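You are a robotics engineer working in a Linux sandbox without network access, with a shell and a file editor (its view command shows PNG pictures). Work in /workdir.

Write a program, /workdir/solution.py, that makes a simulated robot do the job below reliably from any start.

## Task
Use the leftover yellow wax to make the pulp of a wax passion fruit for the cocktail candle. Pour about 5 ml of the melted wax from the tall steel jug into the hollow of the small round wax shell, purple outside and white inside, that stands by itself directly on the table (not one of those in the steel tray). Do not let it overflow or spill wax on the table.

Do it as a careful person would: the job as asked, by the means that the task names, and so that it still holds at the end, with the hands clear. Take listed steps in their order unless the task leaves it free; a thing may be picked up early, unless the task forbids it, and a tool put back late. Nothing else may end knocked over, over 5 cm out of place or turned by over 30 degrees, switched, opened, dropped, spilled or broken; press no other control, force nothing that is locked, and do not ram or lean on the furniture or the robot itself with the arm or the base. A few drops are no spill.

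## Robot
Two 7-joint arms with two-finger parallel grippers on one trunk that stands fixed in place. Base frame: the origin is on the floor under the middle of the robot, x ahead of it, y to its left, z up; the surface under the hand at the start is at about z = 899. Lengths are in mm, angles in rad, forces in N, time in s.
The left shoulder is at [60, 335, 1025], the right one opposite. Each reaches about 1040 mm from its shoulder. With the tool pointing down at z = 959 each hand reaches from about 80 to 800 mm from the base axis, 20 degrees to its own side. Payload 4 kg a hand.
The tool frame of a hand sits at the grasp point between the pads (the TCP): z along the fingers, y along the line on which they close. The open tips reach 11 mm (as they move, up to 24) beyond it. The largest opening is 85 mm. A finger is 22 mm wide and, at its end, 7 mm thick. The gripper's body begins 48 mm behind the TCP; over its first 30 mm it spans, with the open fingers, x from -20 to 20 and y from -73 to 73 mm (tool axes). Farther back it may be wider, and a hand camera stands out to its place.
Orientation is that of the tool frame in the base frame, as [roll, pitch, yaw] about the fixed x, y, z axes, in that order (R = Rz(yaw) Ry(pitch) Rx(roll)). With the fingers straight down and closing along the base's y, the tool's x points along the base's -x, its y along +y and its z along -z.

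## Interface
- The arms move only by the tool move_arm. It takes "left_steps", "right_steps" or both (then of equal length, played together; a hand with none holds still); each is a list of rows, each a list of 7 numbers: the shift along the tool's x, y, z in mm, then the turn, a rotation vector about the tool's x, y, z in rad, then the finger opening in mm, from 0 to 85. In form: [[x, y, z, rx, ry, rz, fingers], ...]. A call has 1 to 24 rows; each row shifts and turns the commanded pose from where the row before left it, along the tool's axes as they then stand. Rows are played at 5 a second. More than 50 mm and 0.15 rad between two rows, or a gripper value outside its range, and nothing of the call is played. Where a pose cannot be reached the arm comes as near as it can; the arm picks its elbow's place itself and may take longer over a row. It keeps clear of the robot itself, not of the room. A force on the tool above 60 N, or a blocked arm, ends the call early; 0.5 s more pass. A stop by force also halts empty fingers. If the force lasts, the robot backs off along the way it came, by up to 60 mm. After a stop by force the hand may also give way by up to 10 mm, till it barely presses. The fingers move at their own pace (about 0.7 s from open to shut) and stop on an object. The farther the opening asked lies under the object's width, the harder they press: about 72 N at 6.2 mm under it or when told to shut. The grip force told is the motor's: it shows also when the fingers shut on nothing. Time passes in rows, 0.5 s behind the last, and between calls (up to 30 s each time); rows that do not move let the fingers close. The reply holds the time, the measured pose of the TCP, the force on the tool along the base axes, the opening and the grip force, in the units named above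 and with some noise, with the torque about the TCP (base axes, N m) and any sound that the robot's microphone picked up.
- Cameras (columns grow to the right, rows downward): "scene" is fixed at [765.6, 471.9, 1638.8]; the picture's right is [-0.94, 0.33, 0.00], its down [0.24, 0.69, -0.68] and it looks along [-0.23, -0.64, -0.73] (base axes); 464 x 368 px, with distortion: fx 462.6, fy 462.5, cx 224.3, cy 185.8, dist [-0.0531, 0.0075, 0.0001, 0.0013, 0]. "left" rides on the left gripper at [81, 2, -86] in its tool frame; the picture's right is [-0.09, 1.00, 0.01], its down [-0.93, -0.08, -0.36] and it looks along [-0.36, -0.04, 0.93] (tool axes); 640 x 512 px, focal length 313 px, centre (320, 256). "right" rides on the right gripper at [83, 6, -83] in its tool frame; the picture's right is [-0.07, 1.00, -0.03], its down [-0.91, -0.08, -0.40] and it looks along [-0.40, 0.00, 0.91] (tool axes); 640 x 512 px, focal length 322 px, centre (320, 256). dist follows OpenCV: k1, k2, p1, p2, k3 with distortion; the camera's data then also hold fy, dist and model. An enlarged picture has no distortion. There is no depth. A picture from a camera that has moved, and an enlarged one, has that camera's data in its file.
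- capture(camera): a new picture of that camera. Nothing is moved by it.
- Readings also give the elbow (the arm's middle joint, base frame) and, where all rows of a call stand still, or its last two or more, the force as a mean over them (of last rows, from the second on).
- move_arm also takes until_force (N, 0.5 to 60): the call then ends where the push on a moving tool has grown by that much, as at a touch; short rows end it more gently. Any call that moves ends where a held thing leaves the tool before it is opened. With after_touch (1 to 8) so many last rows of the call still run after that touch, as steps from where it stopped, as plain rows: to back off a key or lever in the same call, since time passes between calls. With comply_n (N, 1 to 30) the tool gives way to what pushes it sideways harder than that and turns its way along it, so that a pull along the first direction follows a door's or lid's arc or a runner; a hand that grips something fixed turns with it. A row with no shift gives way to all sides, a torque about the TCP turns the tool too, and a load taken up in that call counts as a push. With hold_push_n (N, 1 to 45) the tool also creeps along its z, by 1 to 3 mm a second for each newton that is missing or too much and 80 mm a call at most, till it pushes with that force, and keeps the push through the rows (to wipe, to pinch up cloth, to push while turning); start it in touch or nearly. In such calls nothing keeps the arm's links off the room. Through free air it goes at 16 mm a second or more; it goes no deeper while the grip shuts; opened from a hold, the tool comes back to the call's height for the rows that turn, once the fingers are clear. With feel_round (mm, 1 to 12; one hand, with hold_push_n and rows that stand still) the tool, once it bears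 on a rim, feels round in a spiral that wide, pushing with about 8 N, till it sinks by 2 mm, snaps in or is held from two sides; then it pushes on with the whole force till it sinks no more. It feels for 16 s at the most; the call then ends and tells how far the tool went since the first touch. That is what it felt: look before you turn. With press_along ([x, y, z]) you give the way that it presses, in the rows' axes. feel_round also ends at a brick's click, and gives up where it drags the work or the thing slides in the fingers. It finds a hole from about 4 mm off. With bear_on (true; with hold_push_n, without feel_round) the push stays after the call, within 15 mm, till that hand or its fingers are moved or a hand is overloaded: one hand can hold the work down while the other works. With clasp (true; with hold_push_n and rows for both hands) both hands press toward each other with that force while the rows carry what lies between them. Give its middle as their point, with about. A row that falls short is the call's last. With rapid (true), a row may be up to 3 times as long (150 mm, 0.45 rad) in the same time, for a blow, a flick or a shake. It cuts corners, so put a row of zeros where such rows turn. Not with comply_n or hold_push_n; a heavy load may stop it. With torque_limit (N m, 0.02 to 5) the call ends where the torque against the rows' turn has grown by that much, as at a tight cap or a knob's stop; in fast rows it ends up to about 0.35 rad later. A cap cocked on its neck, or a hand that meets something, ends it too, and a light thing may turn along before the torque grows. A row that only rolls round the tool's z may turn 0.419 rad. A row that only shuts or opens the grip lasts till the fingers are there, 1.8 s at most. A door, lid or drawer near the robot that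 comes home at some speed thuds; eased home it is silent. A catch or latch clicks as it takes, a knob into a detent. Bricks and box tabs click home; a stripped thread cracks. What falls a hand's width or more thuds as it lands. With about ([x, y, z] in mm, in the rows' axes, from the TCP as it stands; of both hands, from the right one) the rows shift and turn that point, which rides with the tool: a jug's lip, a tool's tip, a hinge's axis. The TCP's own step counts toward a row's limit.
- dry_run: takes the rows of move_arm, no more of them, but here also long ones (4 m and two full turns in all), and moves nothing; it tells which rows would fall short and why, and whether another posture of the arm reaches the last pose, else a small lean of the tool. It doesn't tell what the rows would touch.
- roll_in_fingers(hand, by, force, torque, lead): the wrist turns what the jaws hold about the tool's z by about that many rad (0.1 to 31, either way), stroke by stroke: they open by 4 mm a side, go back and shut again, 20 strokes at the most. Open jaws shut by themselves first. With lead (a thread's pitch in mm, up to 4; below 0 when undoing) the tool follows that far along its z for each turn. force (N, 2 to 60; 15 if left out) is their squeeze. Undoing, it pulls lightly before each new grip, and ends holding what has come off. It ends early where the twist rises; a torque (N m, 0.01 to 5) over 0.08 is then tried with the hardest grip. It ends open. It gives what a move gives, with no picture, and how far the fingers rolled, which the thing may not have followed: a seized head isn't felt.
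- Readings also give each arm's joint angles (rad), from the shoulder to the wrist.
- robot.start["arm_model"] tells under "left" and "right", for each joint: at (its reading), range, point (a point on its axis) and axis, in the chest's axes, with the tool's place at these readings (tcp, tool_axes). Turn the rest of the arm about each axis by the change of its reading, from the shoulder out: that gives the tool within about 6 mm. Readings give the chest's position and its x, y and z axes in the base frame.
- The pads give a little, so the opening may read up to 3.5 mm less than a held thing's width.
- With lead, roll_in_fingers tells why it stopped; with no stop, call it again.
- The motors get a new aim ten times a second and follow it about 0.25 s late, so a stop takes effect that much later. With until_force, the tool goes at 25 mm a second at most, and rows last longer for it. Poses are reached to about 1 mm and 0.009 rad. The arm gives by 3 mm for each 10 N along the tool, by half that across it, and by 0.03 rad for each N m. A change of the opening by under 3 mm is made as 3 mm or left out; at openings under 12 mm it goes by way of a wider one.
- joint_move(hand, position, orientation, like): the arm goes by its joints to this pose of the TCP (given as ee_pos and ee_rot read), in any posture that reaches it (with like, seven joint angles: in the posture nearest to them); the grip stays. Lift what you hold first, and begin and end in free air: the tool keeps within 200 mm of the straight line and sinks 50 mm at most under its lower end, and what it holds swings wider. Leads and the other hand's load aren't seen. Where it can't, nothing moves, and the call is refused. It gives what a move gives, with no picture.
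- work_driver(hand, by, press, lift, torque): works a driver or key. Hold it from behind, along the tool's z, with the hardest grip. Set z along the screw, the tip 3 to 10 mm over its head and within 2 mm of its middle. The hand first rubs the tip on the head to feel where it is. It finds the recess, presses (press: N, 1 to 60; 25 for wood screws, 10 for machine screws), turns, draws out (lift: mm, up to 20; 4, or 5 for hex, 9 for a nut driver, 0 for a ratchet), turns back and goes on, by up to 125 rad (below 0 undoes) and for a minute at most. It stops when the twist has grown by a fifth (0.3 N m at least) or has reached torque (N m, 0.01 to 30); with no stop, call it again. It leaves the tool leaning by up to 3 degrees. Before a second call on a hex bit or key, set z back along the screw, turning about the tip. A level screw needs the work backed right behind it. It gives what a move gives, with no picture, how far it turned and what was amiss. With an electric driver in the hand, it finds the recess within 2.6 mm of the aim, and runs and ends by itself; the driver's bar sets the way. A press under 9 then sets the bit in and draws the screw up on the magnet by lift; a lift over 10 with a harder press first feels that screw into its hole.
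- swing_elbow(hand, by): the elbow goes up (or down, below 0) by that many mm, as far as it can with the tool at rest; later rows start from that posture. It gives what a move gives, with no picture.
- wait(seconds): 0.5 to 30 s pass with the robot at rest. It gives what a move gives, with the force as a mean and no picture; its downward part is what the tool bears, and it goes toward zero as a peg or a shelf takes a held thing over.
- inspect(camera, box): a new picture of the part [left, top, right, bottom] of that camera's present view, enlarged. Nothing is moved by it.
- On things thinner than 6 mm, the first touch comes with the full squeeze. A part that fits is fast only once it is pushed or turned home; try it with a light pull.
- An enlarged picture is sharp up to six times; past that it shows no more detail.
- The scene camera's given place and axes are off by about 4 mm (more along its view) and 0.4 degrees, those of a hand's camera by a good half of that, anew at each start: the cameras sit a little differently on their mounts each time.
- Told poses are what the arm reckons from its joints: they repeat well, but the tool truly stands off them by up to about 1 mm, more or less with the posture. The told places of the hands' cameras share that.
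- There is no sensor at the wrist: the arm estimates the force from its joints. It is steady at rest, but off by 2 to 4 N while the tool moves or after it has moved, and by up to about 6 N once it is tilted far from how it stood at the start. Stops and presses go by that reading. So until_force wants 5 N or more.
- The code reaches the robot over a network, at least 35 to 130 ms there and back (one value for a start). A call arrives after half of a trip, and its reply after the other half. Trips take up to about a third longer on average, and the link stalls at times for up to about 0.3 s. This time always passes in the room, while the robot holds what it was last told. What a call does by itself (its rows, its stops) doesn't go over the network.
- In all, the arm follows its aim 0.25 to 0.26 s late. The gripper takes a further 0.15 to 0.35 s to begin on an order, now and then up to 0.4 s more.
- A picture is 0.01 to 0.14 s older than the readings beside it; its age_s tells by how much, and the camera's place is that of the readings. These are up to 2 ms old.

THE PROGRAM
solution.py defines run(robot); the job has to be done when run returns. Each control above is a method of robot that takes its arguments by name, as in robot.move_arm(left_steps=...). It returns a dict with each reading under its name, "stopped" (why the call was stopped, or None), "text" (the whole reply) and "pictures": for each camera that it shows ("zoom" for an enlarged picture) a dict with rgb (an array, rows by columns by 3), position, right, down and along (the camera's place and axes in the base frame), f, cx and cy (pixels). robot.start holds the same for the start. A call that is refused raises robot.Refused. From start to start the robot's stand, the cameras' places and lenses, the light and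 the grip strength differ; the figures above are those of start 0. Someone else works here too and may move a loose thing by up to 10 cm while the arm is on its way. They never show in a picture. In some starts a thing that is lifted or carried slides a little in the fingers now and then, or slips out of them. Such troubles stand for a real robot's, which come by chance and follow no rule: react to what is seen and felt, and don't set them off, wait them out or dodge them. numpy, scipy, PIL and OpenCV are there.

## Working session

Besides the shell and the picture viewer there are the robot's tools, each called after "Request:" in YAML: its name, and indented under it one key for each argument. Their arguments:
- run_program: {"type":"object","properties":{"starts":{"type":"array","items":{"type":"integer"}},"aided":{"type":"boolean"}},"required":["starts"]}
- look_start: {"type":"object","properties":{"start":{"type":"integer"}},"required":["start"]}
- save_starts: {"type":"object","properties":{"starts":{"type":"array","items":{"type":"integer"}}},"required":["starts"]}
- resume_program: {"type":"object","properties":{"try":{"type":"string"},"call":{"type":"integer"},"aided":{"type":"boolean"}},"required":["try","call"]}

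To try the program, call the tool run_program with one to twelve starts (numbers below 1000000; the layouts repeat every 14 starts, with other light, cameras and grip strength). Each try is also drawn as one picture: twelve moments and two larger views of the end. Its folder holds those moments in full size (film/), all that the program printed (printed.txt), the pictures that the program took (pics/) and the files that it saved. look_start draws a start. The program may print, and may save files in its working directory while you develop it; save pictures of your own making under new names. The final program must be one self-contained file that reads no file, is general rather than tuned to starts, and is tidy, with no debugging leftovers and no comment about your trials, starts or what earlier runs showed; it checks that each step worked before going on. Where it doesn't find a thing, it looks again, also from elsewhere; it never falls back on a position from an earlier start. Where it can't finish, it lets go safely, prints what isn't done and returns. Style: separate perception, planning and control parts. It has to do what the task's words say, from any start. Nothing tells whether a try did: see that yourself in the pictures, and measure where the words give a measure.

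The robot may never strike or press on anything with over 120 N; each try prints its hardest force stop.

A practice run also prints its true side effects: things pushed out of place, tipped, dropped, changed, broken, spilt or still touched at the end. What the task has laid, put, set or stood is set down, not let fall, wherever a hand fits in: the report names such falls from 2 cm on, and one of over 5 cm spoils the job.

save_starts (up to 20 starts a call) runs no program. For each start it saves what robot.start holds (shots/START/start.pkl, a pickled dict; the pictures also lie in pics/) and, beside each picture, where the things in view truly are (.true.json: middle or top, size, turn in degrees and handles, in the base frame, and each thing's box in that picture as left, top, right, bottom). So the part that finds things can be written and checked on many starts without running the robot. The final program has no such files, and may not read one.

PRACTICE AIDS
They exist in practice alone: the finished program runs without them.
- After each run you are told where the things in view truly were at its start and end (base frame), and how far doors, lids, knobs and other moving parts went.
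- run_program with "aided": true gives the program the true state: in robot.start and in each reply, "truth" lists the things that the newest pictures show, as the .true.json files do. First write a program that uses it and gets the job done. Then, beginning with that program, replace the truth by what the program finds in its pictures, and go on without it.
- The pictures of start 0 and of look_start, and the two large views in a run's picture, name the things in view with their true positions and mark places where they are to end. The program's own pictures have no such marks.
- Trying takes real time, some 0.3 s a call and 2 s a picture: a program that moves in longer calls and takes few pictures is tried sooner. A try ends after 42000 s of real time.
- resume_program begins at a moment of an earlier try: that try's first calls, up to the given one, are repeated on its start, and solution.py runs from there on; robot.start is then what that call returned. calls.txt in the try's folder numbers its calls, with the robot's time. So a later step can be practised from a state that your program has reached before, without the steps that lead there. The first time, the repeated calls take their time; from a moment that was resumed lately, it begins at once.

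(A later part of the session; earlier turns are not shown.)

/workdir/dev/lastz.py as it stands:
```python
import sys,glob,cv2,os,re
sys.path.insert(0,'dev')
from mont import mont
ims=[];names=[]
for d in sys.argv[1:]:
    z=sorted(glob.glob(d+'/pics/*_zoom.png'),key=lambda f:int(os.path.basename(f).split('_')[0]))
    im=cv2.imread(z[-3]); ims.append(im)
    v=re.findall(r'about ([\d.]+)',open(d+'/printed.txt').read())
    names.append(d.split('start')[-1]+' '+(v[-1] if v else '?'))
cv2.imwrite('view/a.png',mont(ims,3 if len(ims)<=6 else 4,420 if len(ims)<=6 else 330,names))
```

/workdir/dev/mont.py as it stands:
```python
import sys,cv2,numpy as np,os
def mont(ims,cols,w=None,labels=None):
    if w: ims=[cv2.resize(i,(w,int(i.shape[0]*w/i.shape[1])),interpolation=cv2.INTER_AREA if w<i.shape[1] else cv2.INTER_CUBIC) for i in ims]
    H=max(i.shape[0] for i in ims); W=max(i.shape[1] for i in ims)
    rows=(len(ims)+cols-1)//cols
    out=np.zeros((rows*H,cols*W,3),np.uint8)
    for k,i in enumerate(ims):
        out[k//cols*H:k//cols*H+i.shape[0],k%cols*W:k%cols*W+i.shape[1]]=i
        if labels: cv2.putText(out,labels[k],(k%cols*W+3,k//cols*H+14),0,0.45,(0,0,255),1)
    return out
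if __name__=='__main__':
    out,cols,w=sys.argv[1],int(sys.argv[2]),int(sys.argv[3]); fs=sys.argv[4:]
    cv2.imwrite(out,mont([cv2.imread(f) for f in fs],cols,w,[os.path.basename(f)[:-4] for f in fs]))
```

Request:
run_program:
  starts: [218,219,220,221,222,223,224,225]

```text
start 218: the program ran to its end; ended at 210 s after 122 calls; force stops 0; side effects: none; picture: runs/040_start218/film.png
truly, at the start (base frame, mm): steel pouring jug middle [697.0, -23.0, 984.0], turned 36.0 degrees; wax fruit shell middle [783.0, 78.0, 917.0], turned -106.0 degrees; waxy teaspoon middle [557.0, -214.0, 913.0], turned 1.0 degrees
truly, at the end (base frame, mm): steel pouring jug middle [697.0, -23.0, 984.0], turned 37.0 degrees; wax fruit shell middle [783.0, 78.0, 917.0], turned -106.0 degrees; cardboard wick holder middle [806.0, 215.0, 1073.0], turned -89.0 degrees; cocktail glass candle middle [804.0, 214.0, 1009.0], turned -89.0 degrees; waxy teaspoon middle [557.0, -214.0, 913.0], turned 1.0 degrees
truly, parts that move: garland stem turns from 0 (shut) to 70 (open) degrees: 0 at the start, 0 to 0 on the way, 0 at the end; garland stem turns from 0 (shut) to 70 (open) degrees: 0.1 at the start, 0.1 to 0.1 on the way, 0.1 at the end; garland stem turns from 0 (shut) to 70 (open) degrees: 0 at the start, 0 to 0 on the way, 0 at the end; garland stem turns from 0 (shut) to 70 (open) degrees: 0 at the start, 0 to 0 on the way, 0 at the end; garland stem turns from 0 (shut) to 70 (open) degrees: 0.4 at the start, 0.4 to 0.4 on the way, 0.4 at the end; garland stem turns from 0 (shut) to 70 (open) degrees: 0.6 at the start, 0.6 to 0.6 on the way, 0.6 at the end; garland stem turns from 0 (shut) to 70 (open) degrees: 0 at the start, 0 to 0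 on the way, 0 at the end; garland stem turns from 0 (shut) to 70 (open) degrees: -0.4 at the start, -0.4 to -0.4 on the way, -0.4 at the end
Poured about 4.9 ml of wax into the shell and put the jug back.

start 219: the program ran to its end; ended at 235 s after 136 calls; force stops 0; side effects: none; picture: runs/040_start219/film.png
truly, at the start (base frame, mm): steel pouring jug middle [689.0, -66.0, 976.0], turned 25.0 degrees; wax fruit shell middle [778.0, 11.0, 909.0], turned -108.0 degrees; waxy teaspoon middle [620.0, -216.0, 906.0], turned -5.0 degrees
truly, at the end (base frame, mm): steel pouring jug middle [689.0, -67.0, 976.0], turned 25.0 degrees; wax fruit shell middle [778.0, 11.0, 909.0], turned -108.0 degrees; waxy teaspoon middle [620.0, -216.0, 906.0], turned -5.0 degrees; cardboard wick holder middle [867.0, 145.0, 1065.0], turned -63.0 degrees; cocktail glass candle middle [866.0, 143.0, 1001.0], turned -63.0 degrees; kitchen scale middle [580.0, 506.0, 908.0], turned -85.0 degrees
truly, parts that move: kitchen scale tare button slides from 0 (shut) to 2 (open) mm: -0 at the start, -0 to -0 on the way, -0 at the end; garland stem turns from 0 (shut) to 70 (open) degrees: 0 at the start, 0 to 0 on the way, 0 at the end; garland stem turns from 0 (shut) to 70 (open) degrees: 0.2 at the start, 0.2 to 0.2 on the way, 0.2 at the end; garland stem turns from 0 (shut) to 70 (open) degrees: 0 at the start, 0 to 0 on the way, 0 at the end; garland stem turns from 0 (shut) to 70 (open) degrees: 0 at the start, 0 to 0 on the way, 0 at the end; garland stem turns from 0 (shut) to 70 (open) degrees: 0.5 at the start, 0.5 to 0.5 on the way, 0.5 at the end; garland stem turns from 0 (shut) to 70 (open) degrees: 0.6 at the start, 0.6 to 0.6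 on the way, 0.6 at the end; garland stem turns from 0 (shut) to 70 (open) degrees: 0 at the start, 0 to 0 on the way, 0 at the end
Poured about 4.9 ml of wax into the shell and put the jug back.

start 220: the program ran to its end; ended at 237 s after 138 calls; force stops 0; side effects: none; picture: runs/040_start220/film.png
truly, at the start (base frame, mm): steel pouring jug middle [656.0, -61.0, 969.0], turned 47.0 degrees; wax fruit shell middle [787.0, 25.0, 902.0], turned -86.0 degrees; waxy teaspoon middle [537.0, -263.0, 898.0], turned -42.0 degrees; cardboard wick holder middle [833.0, 154.0, 1058.0], turned -148.0 degrees; cocktail glass candle middle [832.0, 155.0, 994.0], turned -148.0 degrees
truly, at the end (base frame, mm): steel pouring jug middle [654.0, -61.0, 969.0], turned 47.0 degrees; wax fruit shell middle [787.0, 25.0, 902.0], turned -86.0 degrees; cardboard wick holder middle [833.0, 154.0, 1058.0], turned -148.0 degrees; waxy teaspoon middle [537.0, -263.0, 898.0], turned -42.0 degrees; cocktail glass candle middle [832.0, 155.0, 994.0], turned -148.0 degrees; kitchen scale middle [574.0, 552.0, 901.0], turned -110.0 degrees
truly, parts that move: garland stem turns from 0 (shut) to 70 (open) degrees: 0 at the start, 0 to 0 on the way, 0 at the end; garland stem turns from 0 (shut) to 70 (open) degrees: 0.2 at the start, 0.2 to 0.2 on the way, 0.2 at the end; garland stem turns from 0 (shut) to 70 (open) degrees: 0 at the start, 0 to 0 on the way, 0 at the end; garland stem turns from 0 (shut) to 70 (open) degrees: 0 at the start, 0 to 0 on the way, 0 at the end; garland stem turns from 0 (shut) to 70 (open) degrees: 0.5 at the start, 0.5 to 0.5 on the way, 0.5 at the end; garland stem turns from 0 (shut) to 70 (open) degrees: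 0.6 at the start, 0.6 to 0.6 on the way, 0.6 at the end; garland stem turns from 0 (shut) to 70 (open) degrees: 0 at the start, 0 to 0 on the way, 0 at the end; garland stem turns from 0 (shut) to 70 (open) degrees: -0.5 at the start, -0.5 to -0.5 on the way, -0.5 at the end
Poured about 5.0 ml of wax into the shell and put the jug back.

start 221: the program ran to its end; ended at 210 s after 122 calls; force stops 0; side effects: none; picture: runs/040_start221/film.png
truly, at the start (base frame, mm): steel pouring jug middle [668.0, -31.0, 981.0], turned 41.0 degrees; wax fruit shell middle [755.0, 77.0, 914.0], turned -111.0 degrees; waxy teaspoon middle [563.0, -247.0, 911.0], turned 28.0 degrees; kitchen scale tare button middle [536.0, 551.0, 922.0], slid to -0.0 (shut 0.0, open 2.0)
truly, at the end (base frame, mm): steel pouring jug middle [668.0, -31.0, 981.0], turned 41.0 degrees; wax fruit shell middle [755.0, 77.0, 914.0], turned -111.0 degrees; cardboard wick holder middle [844.0, 213.0, 1070.0], turned -66.0 degrees; cocktail glass candle middle [842.0, 211.0, 1006.0], turned -66.0 degrees; waxy teaspoon middle [563.0, -247.0, 911.0], turned 28.0 degrees; kitchen scale tare button middle [536.0, 551.0, 922.0], slid to -0.0 (shut 0.0, open 2.0)
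truly, parts that move: kitchen scale tare button slides from 0 (shut) to 2 (open) mm: -0 at the start, -0 to -0 on the way, -0 at the end; garland stem turns from 0 (shut) to 70 (open) degrees: -0 at the start, -0 to -0 on the way, -0 at the end; garland stem turns from 0 (shut) to 70 (open) degrees: 0 at the start, 0 to 0 on the way, 0 at the end; garland stem turns from 0 (shut) to 70 (open) degrees: 0 at the start, 0 to 0 on the way, 0 at the end; garland stem turns from 0 (shut) to 70 (open) degrees: -0 at the start, -0 to -0 on the way, -0 at the end; garland stem turns from 0 (shut) to 70 (open) degrees: 0.6 at the start, 0.6 to 0.6 on the way, 0.6 at the end; garland stem turns from 0 (shut) to 70 (open) degrees: 0.3 at the start, 0.3 to 0.3 on the way, 0.3 at the end; garland stem turns from 0 (shut) to 70 (open) degrees: 0 at the start, 0 to 0 on the way, 0 at the end
Poured about 5.2 ml of wax into the shell and put the jug back.

start 222: the program ran to its end; ended at 233 s after 131 calls; force stops 0; side effects: none; picture: runs/040_start222/film.png
truly, at the start (base frame, mm): steel pouring jug middle [663.0, -78.0, 982.0], turned 37.0 degrees; wax fruit shell middle [768.0, 12.0, 915.0], turned -98.0 degrees; waxy teaspoon middle [620.0, -175.0, 912.0], turned 2.0 degrees
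truly, at the end (base frame, mm): steel pouring jug middle [663.0, -78.0, 982.0], turned 38.0 degrees; wax fruit shell middle [768.0, 12.0, 915.0], turned -98.0 degrees; waxy teaspoon middle [620.0, -175.0, 912.0], turned 2.0 degrees; cardboard wick holder middle [862.0, 129.0, 1071.0], turned -86.0 degrees; cocktail glass candle middle [860.0, 128.0, 1007.0], turned -86.0 degrees; kitchen scale middle [637.0, 495.0, 913.0], turned -112.0 degrees
truly, parts that move: kitchen scale tare button slides from 0 (shut) to 2 (open) mm: -0 at the start, -0 to -0 on the way, -0 at the end; garland stem turns from 0 (shut) to 70 (open) degrees: -0 at the start, -0 to -0 on the way, -0 at the end; garland stem turns from 0 (shut) to 70 (open) degrees: 0 at the start, 0 to 0 on the way, 0 at the end; garland stem turns from 0 (shut) to 70 (open) degrees: 0 at the start, 0 to 0 on the way, 0 at the end; garland stem turns from 0 (shut) to 70 (open) degrees: -0 at the start, -0 to -0 on the way, -0 at the end; garland stem turns from 0 (shut) to 70 (open) degrees: 0.3 at the start, 0.3 to 0.3 on the way, 0.3 at the end; garland stem turns from 0 (shut) to 70 (open) degrees: 0.6 at the start, 0.6 to 0.6 on the way, 0.6 at the end; garland stem turns from 0 (shut) to 70 (open) degrees: 0 at the start, 0 to 0 on the way, 0 at the end
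Poured about 5.0 ml of wax into the shell and put the jug back.

start 223: the program ran to its end; ended at 240 s after 136 calls; force stops 0; side effects: none; picture: runs/040_start223/film.png
truly, at the start (base frame, mm): steel pouring jug middle [671.0, -44.0, 968.0], turned 56.0 degrees; wax fruit shell middle [754.0, 32.0, 901.0], turned -77.0 degrees; waxy teaspoon middle [552.0, -170.0, 897.0], turned 32.0 degrees; cardboard wick holder middle [841.0, 206.0, 1057.0], turned -141.0 degrees; cocktail glass candle middle [839.0, 207.0, 993.0], turned -141.0 degrees; kitchen scale middle [565.0, 552.0, 899.0], turned -140.0 degrees; kitchen scale tare button middle [468.0, 583.0, 909.0], slid to -0.0 (shut 0.0, open 2.0)
truly, at the end (base frame, mm): steel pouring jug middle [671.0, -45.0, 968.0], turned 56.0 degrees; wax fruit shell middle [754.0, 32.0, 901.0], turned -77.0 degrees; waxy teaspoon middle [552.0, -170.0, 897.0], turned 32.0 degrees; cardboard wick holder middle [841.0, 206.0, 1057.0], turned -141.0 degrees; cocktail glass candle middle [839.0, 207.0, 993.0], turned -141.0 degrees; kitchen scale middle [565.0, 552.0, 899.0], turned -140.0 degrees
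truly, parts that move: kitchen scale tare button slides from 0 (shut) to 2 (open) mm: -0 at the start, -0 to -0 on the way, -0 at the end; garland stem turns from 0 (shut) to 70 (open) degrees: 0 at the start, 0 to 0 on the way, 0 at the end; garland stem turns from 0 (shut) to 70 (open) degrees: 0.1 at the start, 0.1 to 0.1 on the way, 0.1 at the end; garland stem turns from 0 (shut) to 70 (open) degrees: 0 at the start, 0 to 0 on the way, 0 at the end; garland stem turns from 0 (shut) to 70 (open) degrees: -0 at the start, -0 to -0 on the way, -0 at the end; garland stem turns from 0 (shut) to 70 (open) degrees: 0.4 at the start, 0.4 to 0.4 on the way, 0.4 at the end; garland stem turns from 0 (shut) to 70 (open) degrees: 0.6 at the start, 0.6 to 0.6 on the way, 0.6 at the end; garland stem turns from 0 (shut) to 70 (open) degrees: 0 at the start, 0 to 0 on the way, 0 at the end
Poured about 4.8 ml of wax into the shell and put the jug back.

start 224: the program ran to its end; ended at 241 s after 145 calls; force stops 0; side effects: none; picture: runs/040_start224/film.png
truly, at the start (base frame, mm): steel pouring jug middle [689.0, -47.0, 977.0], turned 52.0 degrees; wax fruit shell middle [800.0, 28.0, 910.0], turned -103.0 degrees; cardboard wick holder middle [785.0, 199.0, 1066.0], turned -130.0 degrees; kitchen scale tare button middle [603.0, 412.0, 918.0], slid to -0.0 (shut 0.0, open 2.0); cocktail glass candle middle [782.0, 200.0, 1002.0], turned -130.0 degrees; waxy teaspoon middle [649.0, -209.0, 905.0], turned 34.0 degrees
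truly, at the end (base frame, mm): steel pouring jug middle [690.0, -47.0, 977.0], turned 53.0 degrees; wax fruit shell middle [800.0, 28.0, 910.0], turned -103.0 degrees; cardboard wick holder middle [785.0, 199.0, 1066.0], turned -130.0 degrees; cocktail glass candle middle [782.0, 200.0, 1002.0], turned -130.0 degrees; kitchen scale tare button middle [603.0, 412.0, 918.0], slid to -0.0 (shut 0.0, open 2.0); waxy teaspoon middle [649.0, -209.0, 905.0], turned 34.0 degrees; kitchen scale middle [652.0, 502.0, 908.0], turned -61.0 degrees
truly, parts that move: kitchen scale tare button slides from 0 (shut) to 2 (open) mm: -0 at the start, -0 to -0 on the way, -0 at the end; garland stem turns from 0 (shut) to 70 (open) degrees: 0 at the start, 0 to 0 on the way, 0 at the end; garland stem turns from 0 (shut) to 70 (open) degrees: 0.2 at the start, 0.2 to 0.2 on the way, 0.2 at the end; garland stem turns from 0 (shut) to 70 (open) degrees: 0 at the start, 0 to 0 on the way, 0 at the end; garland stem turns from 0 (shut) to 70 (open) degrees: 0 at the start, 0 to 0 on the way, 0 at the end; garland stem turns from 0 (shut) to 70 (open) degrees: 0.5 at the start, 0.5 to 0.5 on the way, 0.5 at the end; garland stem turns from 0 (shut) to 70 (open) degrees: 0.6 at the start, 0.6 to 0.6 on the way, 0.6 at the end; garland stem turns from 0 (shut) to 70 (open) degrees: 0 at the start, 0 to 0 on the way, 0 at the end
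Poured about 5.2 ml of wax into the shell and put the jug back.

start 225: the program ran to its end; ended at 195 s after 112 calls; force stops 0; side effects: none; picture: runs/040_start225/film.png
truly, at the start (base frame, mm): steel pouring jug middle [747.0, -44.0, 981.0], turned 44.0 degrees; wax fruit shell middle [846.0, 33.0, 914.0], turned -111.0 degrees; kitchen scale tare button middle [588.0, 404.0, 923.0], slid to -0.0 (shut 0.0, open 2.0); kitchen scale middle [640.0, 492.0, 913.0], turned -63.0 degrees
truly, at the end (base frame, mm): steel pouring jug middle [748.0, -45.0, 981.0], turned 45.0 degrees; wax fruit shell middle [846.0, 33.0, 914.0], turned -111.0 degrees; kitchen scale tare button middle [588.0, 404.0, 923.0], slid to -0.0 (shut 0.0, open 2.0); waxy teaspoon middle [731.0, -215.0, 910.0], turned 9.0 degrees; cardboard wick holder middle [883.0, 260.0, 1070.0], turned -80.0 degrees; cocktail glass candle middle [881.0, 259.0, 1006.0], turned -80.0 degrees; kitchen scale middle [640.0, 492.0, 913.0], turned -63.0 degrees
truly, parts that move: kitchen scale tare button slides from 0 (shut) to 2 (open) mm: -0 at the start, -0 to -0 on the way, -0 at the end; garland stem turns from 0 (shut) to 70 (open) degrees: -0 at the start, -0 to -0 on the way, -0 at the end; garland stem turns from 0 (shut) to 70 (open) degrees: 0 at the start, 0 to 0 on the way, 0 at the end; garland stem turns from 0 (shut) to 70 (open) degrees: 0 at the start, 0 to 0 on the way, 0 at the end; garland stem turns from 0 (shut) to 70 (open) degrees: -0 at the start, -0 to -0 on the way, -0 at the end; garland stem turns from 0 (shut) to 70 (open) degrees: 0.4 at the start, 0.4 to 0.4 on the way, 0.4 at the end; garland stem turns from 0 (shut) to 70 (open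) degrees: 0.6 at the start, 0.6 to 0.6 on the way, 0.6 at the end; garland stem turns from 0 (shut) to 70 (open) degrees: 0 at the start, 0 to 0 on the way, 0 at the end
Poured about 4.7 ml of wax into the shell and put the jug back.
```

```bash
cd /workdir && cp solution.py dev/solution_v2_14of14.py; python3 dev/lastz.py runs/040_*
```

```text
(no output)
```

View /workdir/view/a.png

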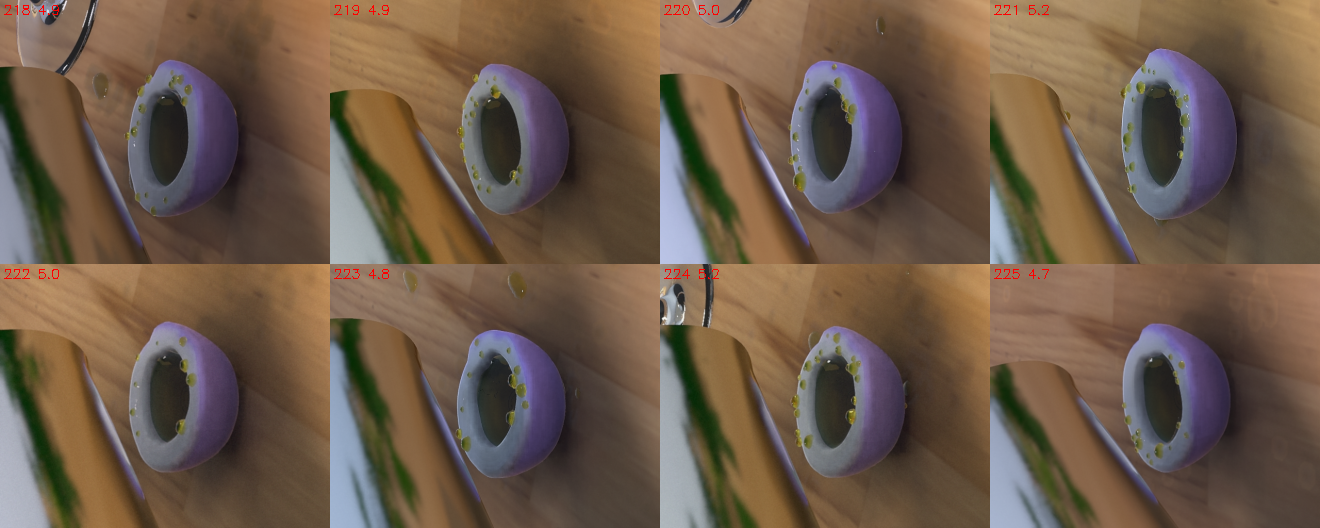

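Request:
run_program:
  starts: [200,202,19,21,42,43]

```text
start 200: the program ran to its end; ended at 311 s after 183 calls; force stops 0; side effects: none; picture: runs/041_start200/film.png
truly, at the start (base frame, mm): steel pouring jug middle [666.0, -97.0, 985.0], turned 29.0 degrees; wax fruit shell middle [783.0, -7.0, 918.0], turned -94.0 degrees; waxy teaspoon middle [513.0, -222.0, 913.0], turned 16.0 degrees
truly, at the end (base frame, mm): steel pouring jug middle [667.0, -98.0, 985.0], turned 29.0 degrees; wax fruit shell middle [783.0, -7.0, 918.0], turned -94.0 degrees; cardboard wick holder middle [797.0, 134.0, 1073.0], turned -112.0 degrees; kitchen scale tare button middle [623.0, 364.0, 926.0], slid to -0.0 (shut 0.0, open 2.0); cocktail glass candle middle [794.0, 134.0, 1010.0], turned -112.0 degrees; waxy teaspoon middle [513.0, -222.0, 913.0], turned 16.0 degrees; kitchen scale middle [650.0, 463.0, 916.0], turned -48.0 degrees
truly, parts that move: kitchen scale tare button slides from 0 (shut) to 2 (open) mm: -0 at the start, -0 to -0 on the way, -0 at the end; garland stem turns from 0 (shut) to 70 (open) degrees: -0 at the start, -0 to -0 on the way, -0 at the end; garland stem turns from 0 (shut) to 70 (open) degrees: 0.1 at the start, 0.1 to 0.1 on the way, 0.1 at the end; garland stem turns from 0 (shut) to 70 (open) degrees: 0 at the start, 0 to 0 on the way, 0 at the end; garland stem turns from 0 (shut) to 70 (open) degrees: -0 at the start, -0 to -0 on the way, -0 at the end; garland stem turns from 0 (shut) to 70 (open) degrees: 0.4 at the start, 0.4 to 0.4 on the way, 0.4 at the end; garland stem turns from 0 (shut) to 70 (open) degrees: 0.6 at the start, 0.6 to 0.6 on the way, 0.6 at the end; garland stem turns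 from 0 (shut) to 70 (open) degrees: 0 at the start, 0 to 0 on the way, 0 at the end
Beginning again: the jug has slid too far in the fingers.
Poured about 4.8 ml of wax into the shell and put the jug back.

start 202: the program ran to its end; ended at 222 s after 128 calls; force stops 0; side effects: none; picture: runs/041_start202/film.png
truly, at the start (base frame, mm): steel pouring jug middle [725.0, -168.0, 968.0], turned 38.0 degrees; wax fruit shell middle [818.0, -89.0, 901.0], turned -78.0 degrees; waxy teaspoon middle [574.0, -309.0, 897.0], turned -53.0 degrees; kitchen scale tare button middle [599.0, 364.0, 910.0], slid to -0.0 (shut 0.0, open 2.0)
truly, at the end (base frame, mm): steel pouring jug middle [726.0, -166.0, 968.0], turned 39.0 degrees; wax fruit shell middle [818.0, -89.0, 901.0], turned -78.0 degrees; kitchen scale tare button middle [599.0, 364.0, 910.0], slid to -0.0 (shut 0.0, open 2.0); waxy teaspoon middle [574.0, -309.0, 897.0], turned -53.0 degrees; kitchen scale middle [690.0, 411.0, 899.0], turned -95.0 degrees; cardboard wick holder middle [874.0, 31.0, 1057.0], turned -48.0 degrees; cocktail glass candle middle [873.0, 29.0, 993.0], turned -48.0 degrees
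truly, parts that move: kitchen scale tare button slides from 0 (shut) to 2 (open) mm: -0 at the start, -0 to -0 on the way, -0 at the end; garland stem turns from 0 (shut) to 70 (open) degrees: 0 at the start, 0 to 0 on the way, 0 at the end; garland stem turns from 0 (shut) to 70 (open) degrees: 0.1 at the start, 0.1 to 0.1 on the way, 0.1 at the end; garland stem turns from 0 (shut) to 70 (open) degrees: 0 at the start, 0 to 0 on the way, 0 at the end; garland stem turns from 0 (shut) to 70 (open) degrees: 0 at the start, 0 to 0 on the way, 0 at the end; garland stem turns from 0 (shut) to 70 (open) degrees: 0.4 at the start, 0.4 to 0.4 on the way, 0.4 at the end; garland stem turns from 0 (shut) to 70 (open) degrees: 0.6 at the start, 0.6 to 0.6 on the way, 0.6 at the end; garland stem turns from 0 (shut) to 70 (open) degrees: 0 at the start, 0 to 0 on the way, 0 at the end
Poured about 4.8 ml of wax into the shell and put the jug back.

start 19: the program ran to its end; ended at 337 s after 192 calls; force stops 0; side effects: none; picture: runs/041_start19/film.png
truly, at the start (base frame, mm): steel pouring jug middle [741.0, -45.0, 973.0], turned 38.0 degrees; wax fruit shell middle [833.0, 37.0, 906.0], turned -75.0 degrees
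truly, at the end (base frame, mm): steel pouring jug middle [741.0, -46.0, 973.0], turned 38.0 degrees; wax fruit shell middle [833.0, 37.0, 906.0], turned -75.0 degrees; waxy teaspoon middle [683.0, -198.0, 902.0], turned 28.0 degrees; kitchen scale middle [631.0, 492.0, 905.0], turned -85.0 degrees; cardboard wick holder middle [925.0, 173.0, 1062.0], turned -51.0 degrees
truly, parts that move: kitchen scale tare button slides from 0 (shut) to 2 (open) mm: -0 at the start, -0 to -0 on the way, -0 at the end; garland stem turns from 0 (shut) to 70 (open) degrees: 0 at the start, 0 to 0 on the way, 0 at the end; garland stem turns from 0 (shut) to 70 (open) degrees: 0.1 at the start, 0.1 to 0.1 on the way, 0.1 at the end; garland stem turns from 0 (shut) to 70 (open) degrees: 0 at the start, 0 to 0 on the way, 0 at the end; garland stem turns from 0 (shut) to 70 (open) degrees: -0 at the start, -0 to -0 on the way, -0 at the end; garland stem turns from 0 (shut) to 70 (open) degrees: 0.4 at the start, 0.4 to 0.4 on the way, 0.4 at the end; garland stem turns from 0 (shut) to 70 (open) degrees: 0.6 at the start, 0.6 to 0.6 on the way, 0.6 at the end; garland stem turns from 0 (shut) to 70 (open) degrees: 0 at the start, 0 to 0 on the way, 0 at the end
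Beginning again: the jug has slid too far in the fingers.
Poured about 5.0 ml of wax into the shell and put the jug back.

start 21: the program ran to its end; ended at 197 s after 112 calls; force stops 0; side effects: none; picture: runs/041_start21/film.png
truly, at the start (base frame, mm): steel pouring jug middle [675.0, -77.0, 975.0], turned 19.0 degrees; wax fruit shell middle [769.0, -6.0, 908.0], turned -95.0 degrees; waxy teaspoon middle [632.0, -291.0, 905.0], turned -36.0 degrees; kitchen scale tare button middle [514.0, 412.0, 917.0], slid to -0.0 (shut 0.0, open 2.0)
truly, at the end (base frame, mm): steel pouring jug middle [674.0, -77.0, 975.0], turned 20.0 degrees; wax fruit shell middle [769.0, -6.0, 908.0], turned -95.0 degrees; cardboard wick holder middle [813.0, 104.0, 1064.0], turned -135.0 degrees; cocktail glass candle middle [811.0, 105.0, 1001.0], turned -135.0 degrees; kitchen scale middle [606.0, 457.0, 907.0], turned -97.0 degrees; waxy teaspoon middle [632.0, -291.0, 905.0], turned -36.0 degrees
truly, parts that move: kitchen scale tare button slides from 0 (shut) to 2 (open) mm: -0 at the start, -0 to -0 on the way, -0 at the end; garland stem turns from 0 (shut) to 70 (open) degrees: 0 at the start, 0 to 0 on the way, 0 at the end; garland stem turns from 0 (shut) to 70 (open) degrees: 0.1 at the start, 0.1 to 0.1 on the way, 0.1 at the end; garland stem turns from 0 (shut) to 70 (open) degrees: 0 at the start, 0 to 0 on the way, 0 at the end; garland stem turns from 0 (shut) to 70 (open) degrees: 0 at the start, 0 to 0 on the way, 0 at the end; garland stem turns from 0 (shut) to 70 (open) degrees: 0.5 at the start, 0.5 to 0.5 on the way, 0.5 at the end; garland stem turns from 0 (shut) to 70 (open) degrees: 0.6 at the start, 0.6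 to 0.6 on the way, 0.6 at the end; garland stem turns from 0 (shut) to 70 (open) degrees: 0 at the start, 0 to 0 on the way, 0 at the end
Poured about 4.9 ml of wax into the shell and put the jug back.

start 42: the program ran to its end; ended at 229 s after 134 calls; force stops 0; side effects: none; picture: runs/041_start42/film.png
truly, at the start (base frame, mm): steel pouring jug middle [689.0, -47.0, 977.0], turned 52.0 degrees; wax fruit shell middle [800.0, 28.0, 910.0], turned -103.0 degrees; waxy teaspoon middle [649.0, -209.0, 905.0], turned 34.0 degrees; cardboard wick holder middle [785.0, 199.0, 1066.0], turned -130.0 degrees; cocktail glass candle middle [782.0, 200.0, 1002.0], turned -130.0 degrees; kitchen scale tare button middle [603.0, 412.0, 918.0], slid to -0.0 (shut 0.0, open 2.0); trivet middle [544.0, -532.0, 909.0], turned -85.0 degrees
truly, at the end (base frame, mm): steel pouring jug middle [689.0, -48.0, 977.0], turned 52.0 degrees; wax fruit shell middle [800.0, 28.0, 910.0], turned -103.0 degrees; cardboard wick holder middle [785.0, 199.0, 1066.0], turned -130.0 degrees; cocktail glass candle middle [782.0, 200.0, 1002.0], turned -130.0 degrees; waxy teaspoon middle [649.0, -209.0, 905.0], turned 34.0 degrees; kitchen scale middle [652.0, 502.0, 908.0], turned -61.0 degrees
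truly, parts that move: kitchen scale tare button slides from 0 (shut) to 2 (open) mm: -0 at the start, -0 to -0 on the way, -0 at the end; garland stem turns from 0 (shut) to 70 (open) degrees: 0 at the start, 0 to 0 on the way, 0 at the end; garland stem turns from 0 (shut) to 70 (open) degrees: 0.2 at the start, 0.2 to 0.2 on the way, 0.2 at the end; garland stem turns from 0 (shut) to 70 (open) degrees: 0 at the start, 0 to 0 on the way, 0 at the end; garland stem turns from 0 (shut) to 70 (open) degrees: 0 at the start, 0 to 0 on the way, 0 at the end; garland stem turns from 0 (shut) to 70 (open) degrees: 0.5 at the start, 0.5 to 0.5 on the way, 0.5 at the end; garland stem turns from 0 (shut) to 70 (open) degrees: 0.6 at the start, 0.6 to 0.6 on the way, 0.6 at the end; garland stem turns from 0 (shut) to 70 (open) degrees: 0 at the start, 0 to 0 on the way, 0 at the end
Poured about 5.2 ml of wax into the shell and put the jug back.

start 43: the program ran to its end; ended at 237 s after 140 calls; force stops 0; side effects: none; picture: runs/041_start43/film.png
truly, at the start (base frame, mm): steel pouring jug middle [747.0, -44.0, 981.0], turned 44.0 degrees; wax fruit shell middle [846.0, 33.0, 914.0], turned -111.0 degrees; kitchen scale tare button middle [588.0, 404.0, 923.0], slid to -0.0 (shut 0.0, open 2.0)
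truly, at the end (base frame, mm): steel pouring jug middle [746.0, -45.0, 981.0], turned 47.0 degrees; wax fruit shell middle [846.0, 33.0, 914.0], turned -111.0 degrees; waxy teaspoon middle [731.0, -215.0, 910.0], turned 9.0 degrees; cardboard wick holder middle [883.0, 260.0, 1070.0], turned -80.0 degrees; cocktail glass candle middle [881.0, 259.0, 1006.0], turned -80.0 degrees; kitchen scale middle [640.0, 492.0, 913.0], turned -63.0 degrees
truly, parts that move: kitchen scale tare button slides from 0 (shut) to 2 (open) mm: -0 at the start, -0 to -0 on the way, -0 at the end; garland stem turns from 0 (shut) to 70 (open) degrees: -0 at the start, -0 to -0 on the way, -0 at the end; garland stem turns from 0 (shut) to 70 (open) degrees: 0 at the start, 0 to 0 on the way, 0 at the end; garland stem turns from 0 (shut) to 70 (open) degrees: 0 at the start, 0 to 0 on the way, 0 at the end; garland stem turns from 0 (shut) to 70 (open) degrees: -0 at the start, -0 to -0 on the way, -0 at the end; garland stem turns from 0 (shut) to 70 (open) degrees: 0.4 at the start, 0.4 to 0.4 on the way, 0.4 at the end; garland stem turns from 0 (shut) to 70 (open) degrees: 0.6 at the start, 0.6 to 0.6 on the way, 0.6 at the end; garland stem turns from 0 (shut) to 70 (open) degrees: 0 at the start, 0 to 0 on the way, 0 at the end
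Poured about 4.8 ml of wax into the shell and put the jug back.
```

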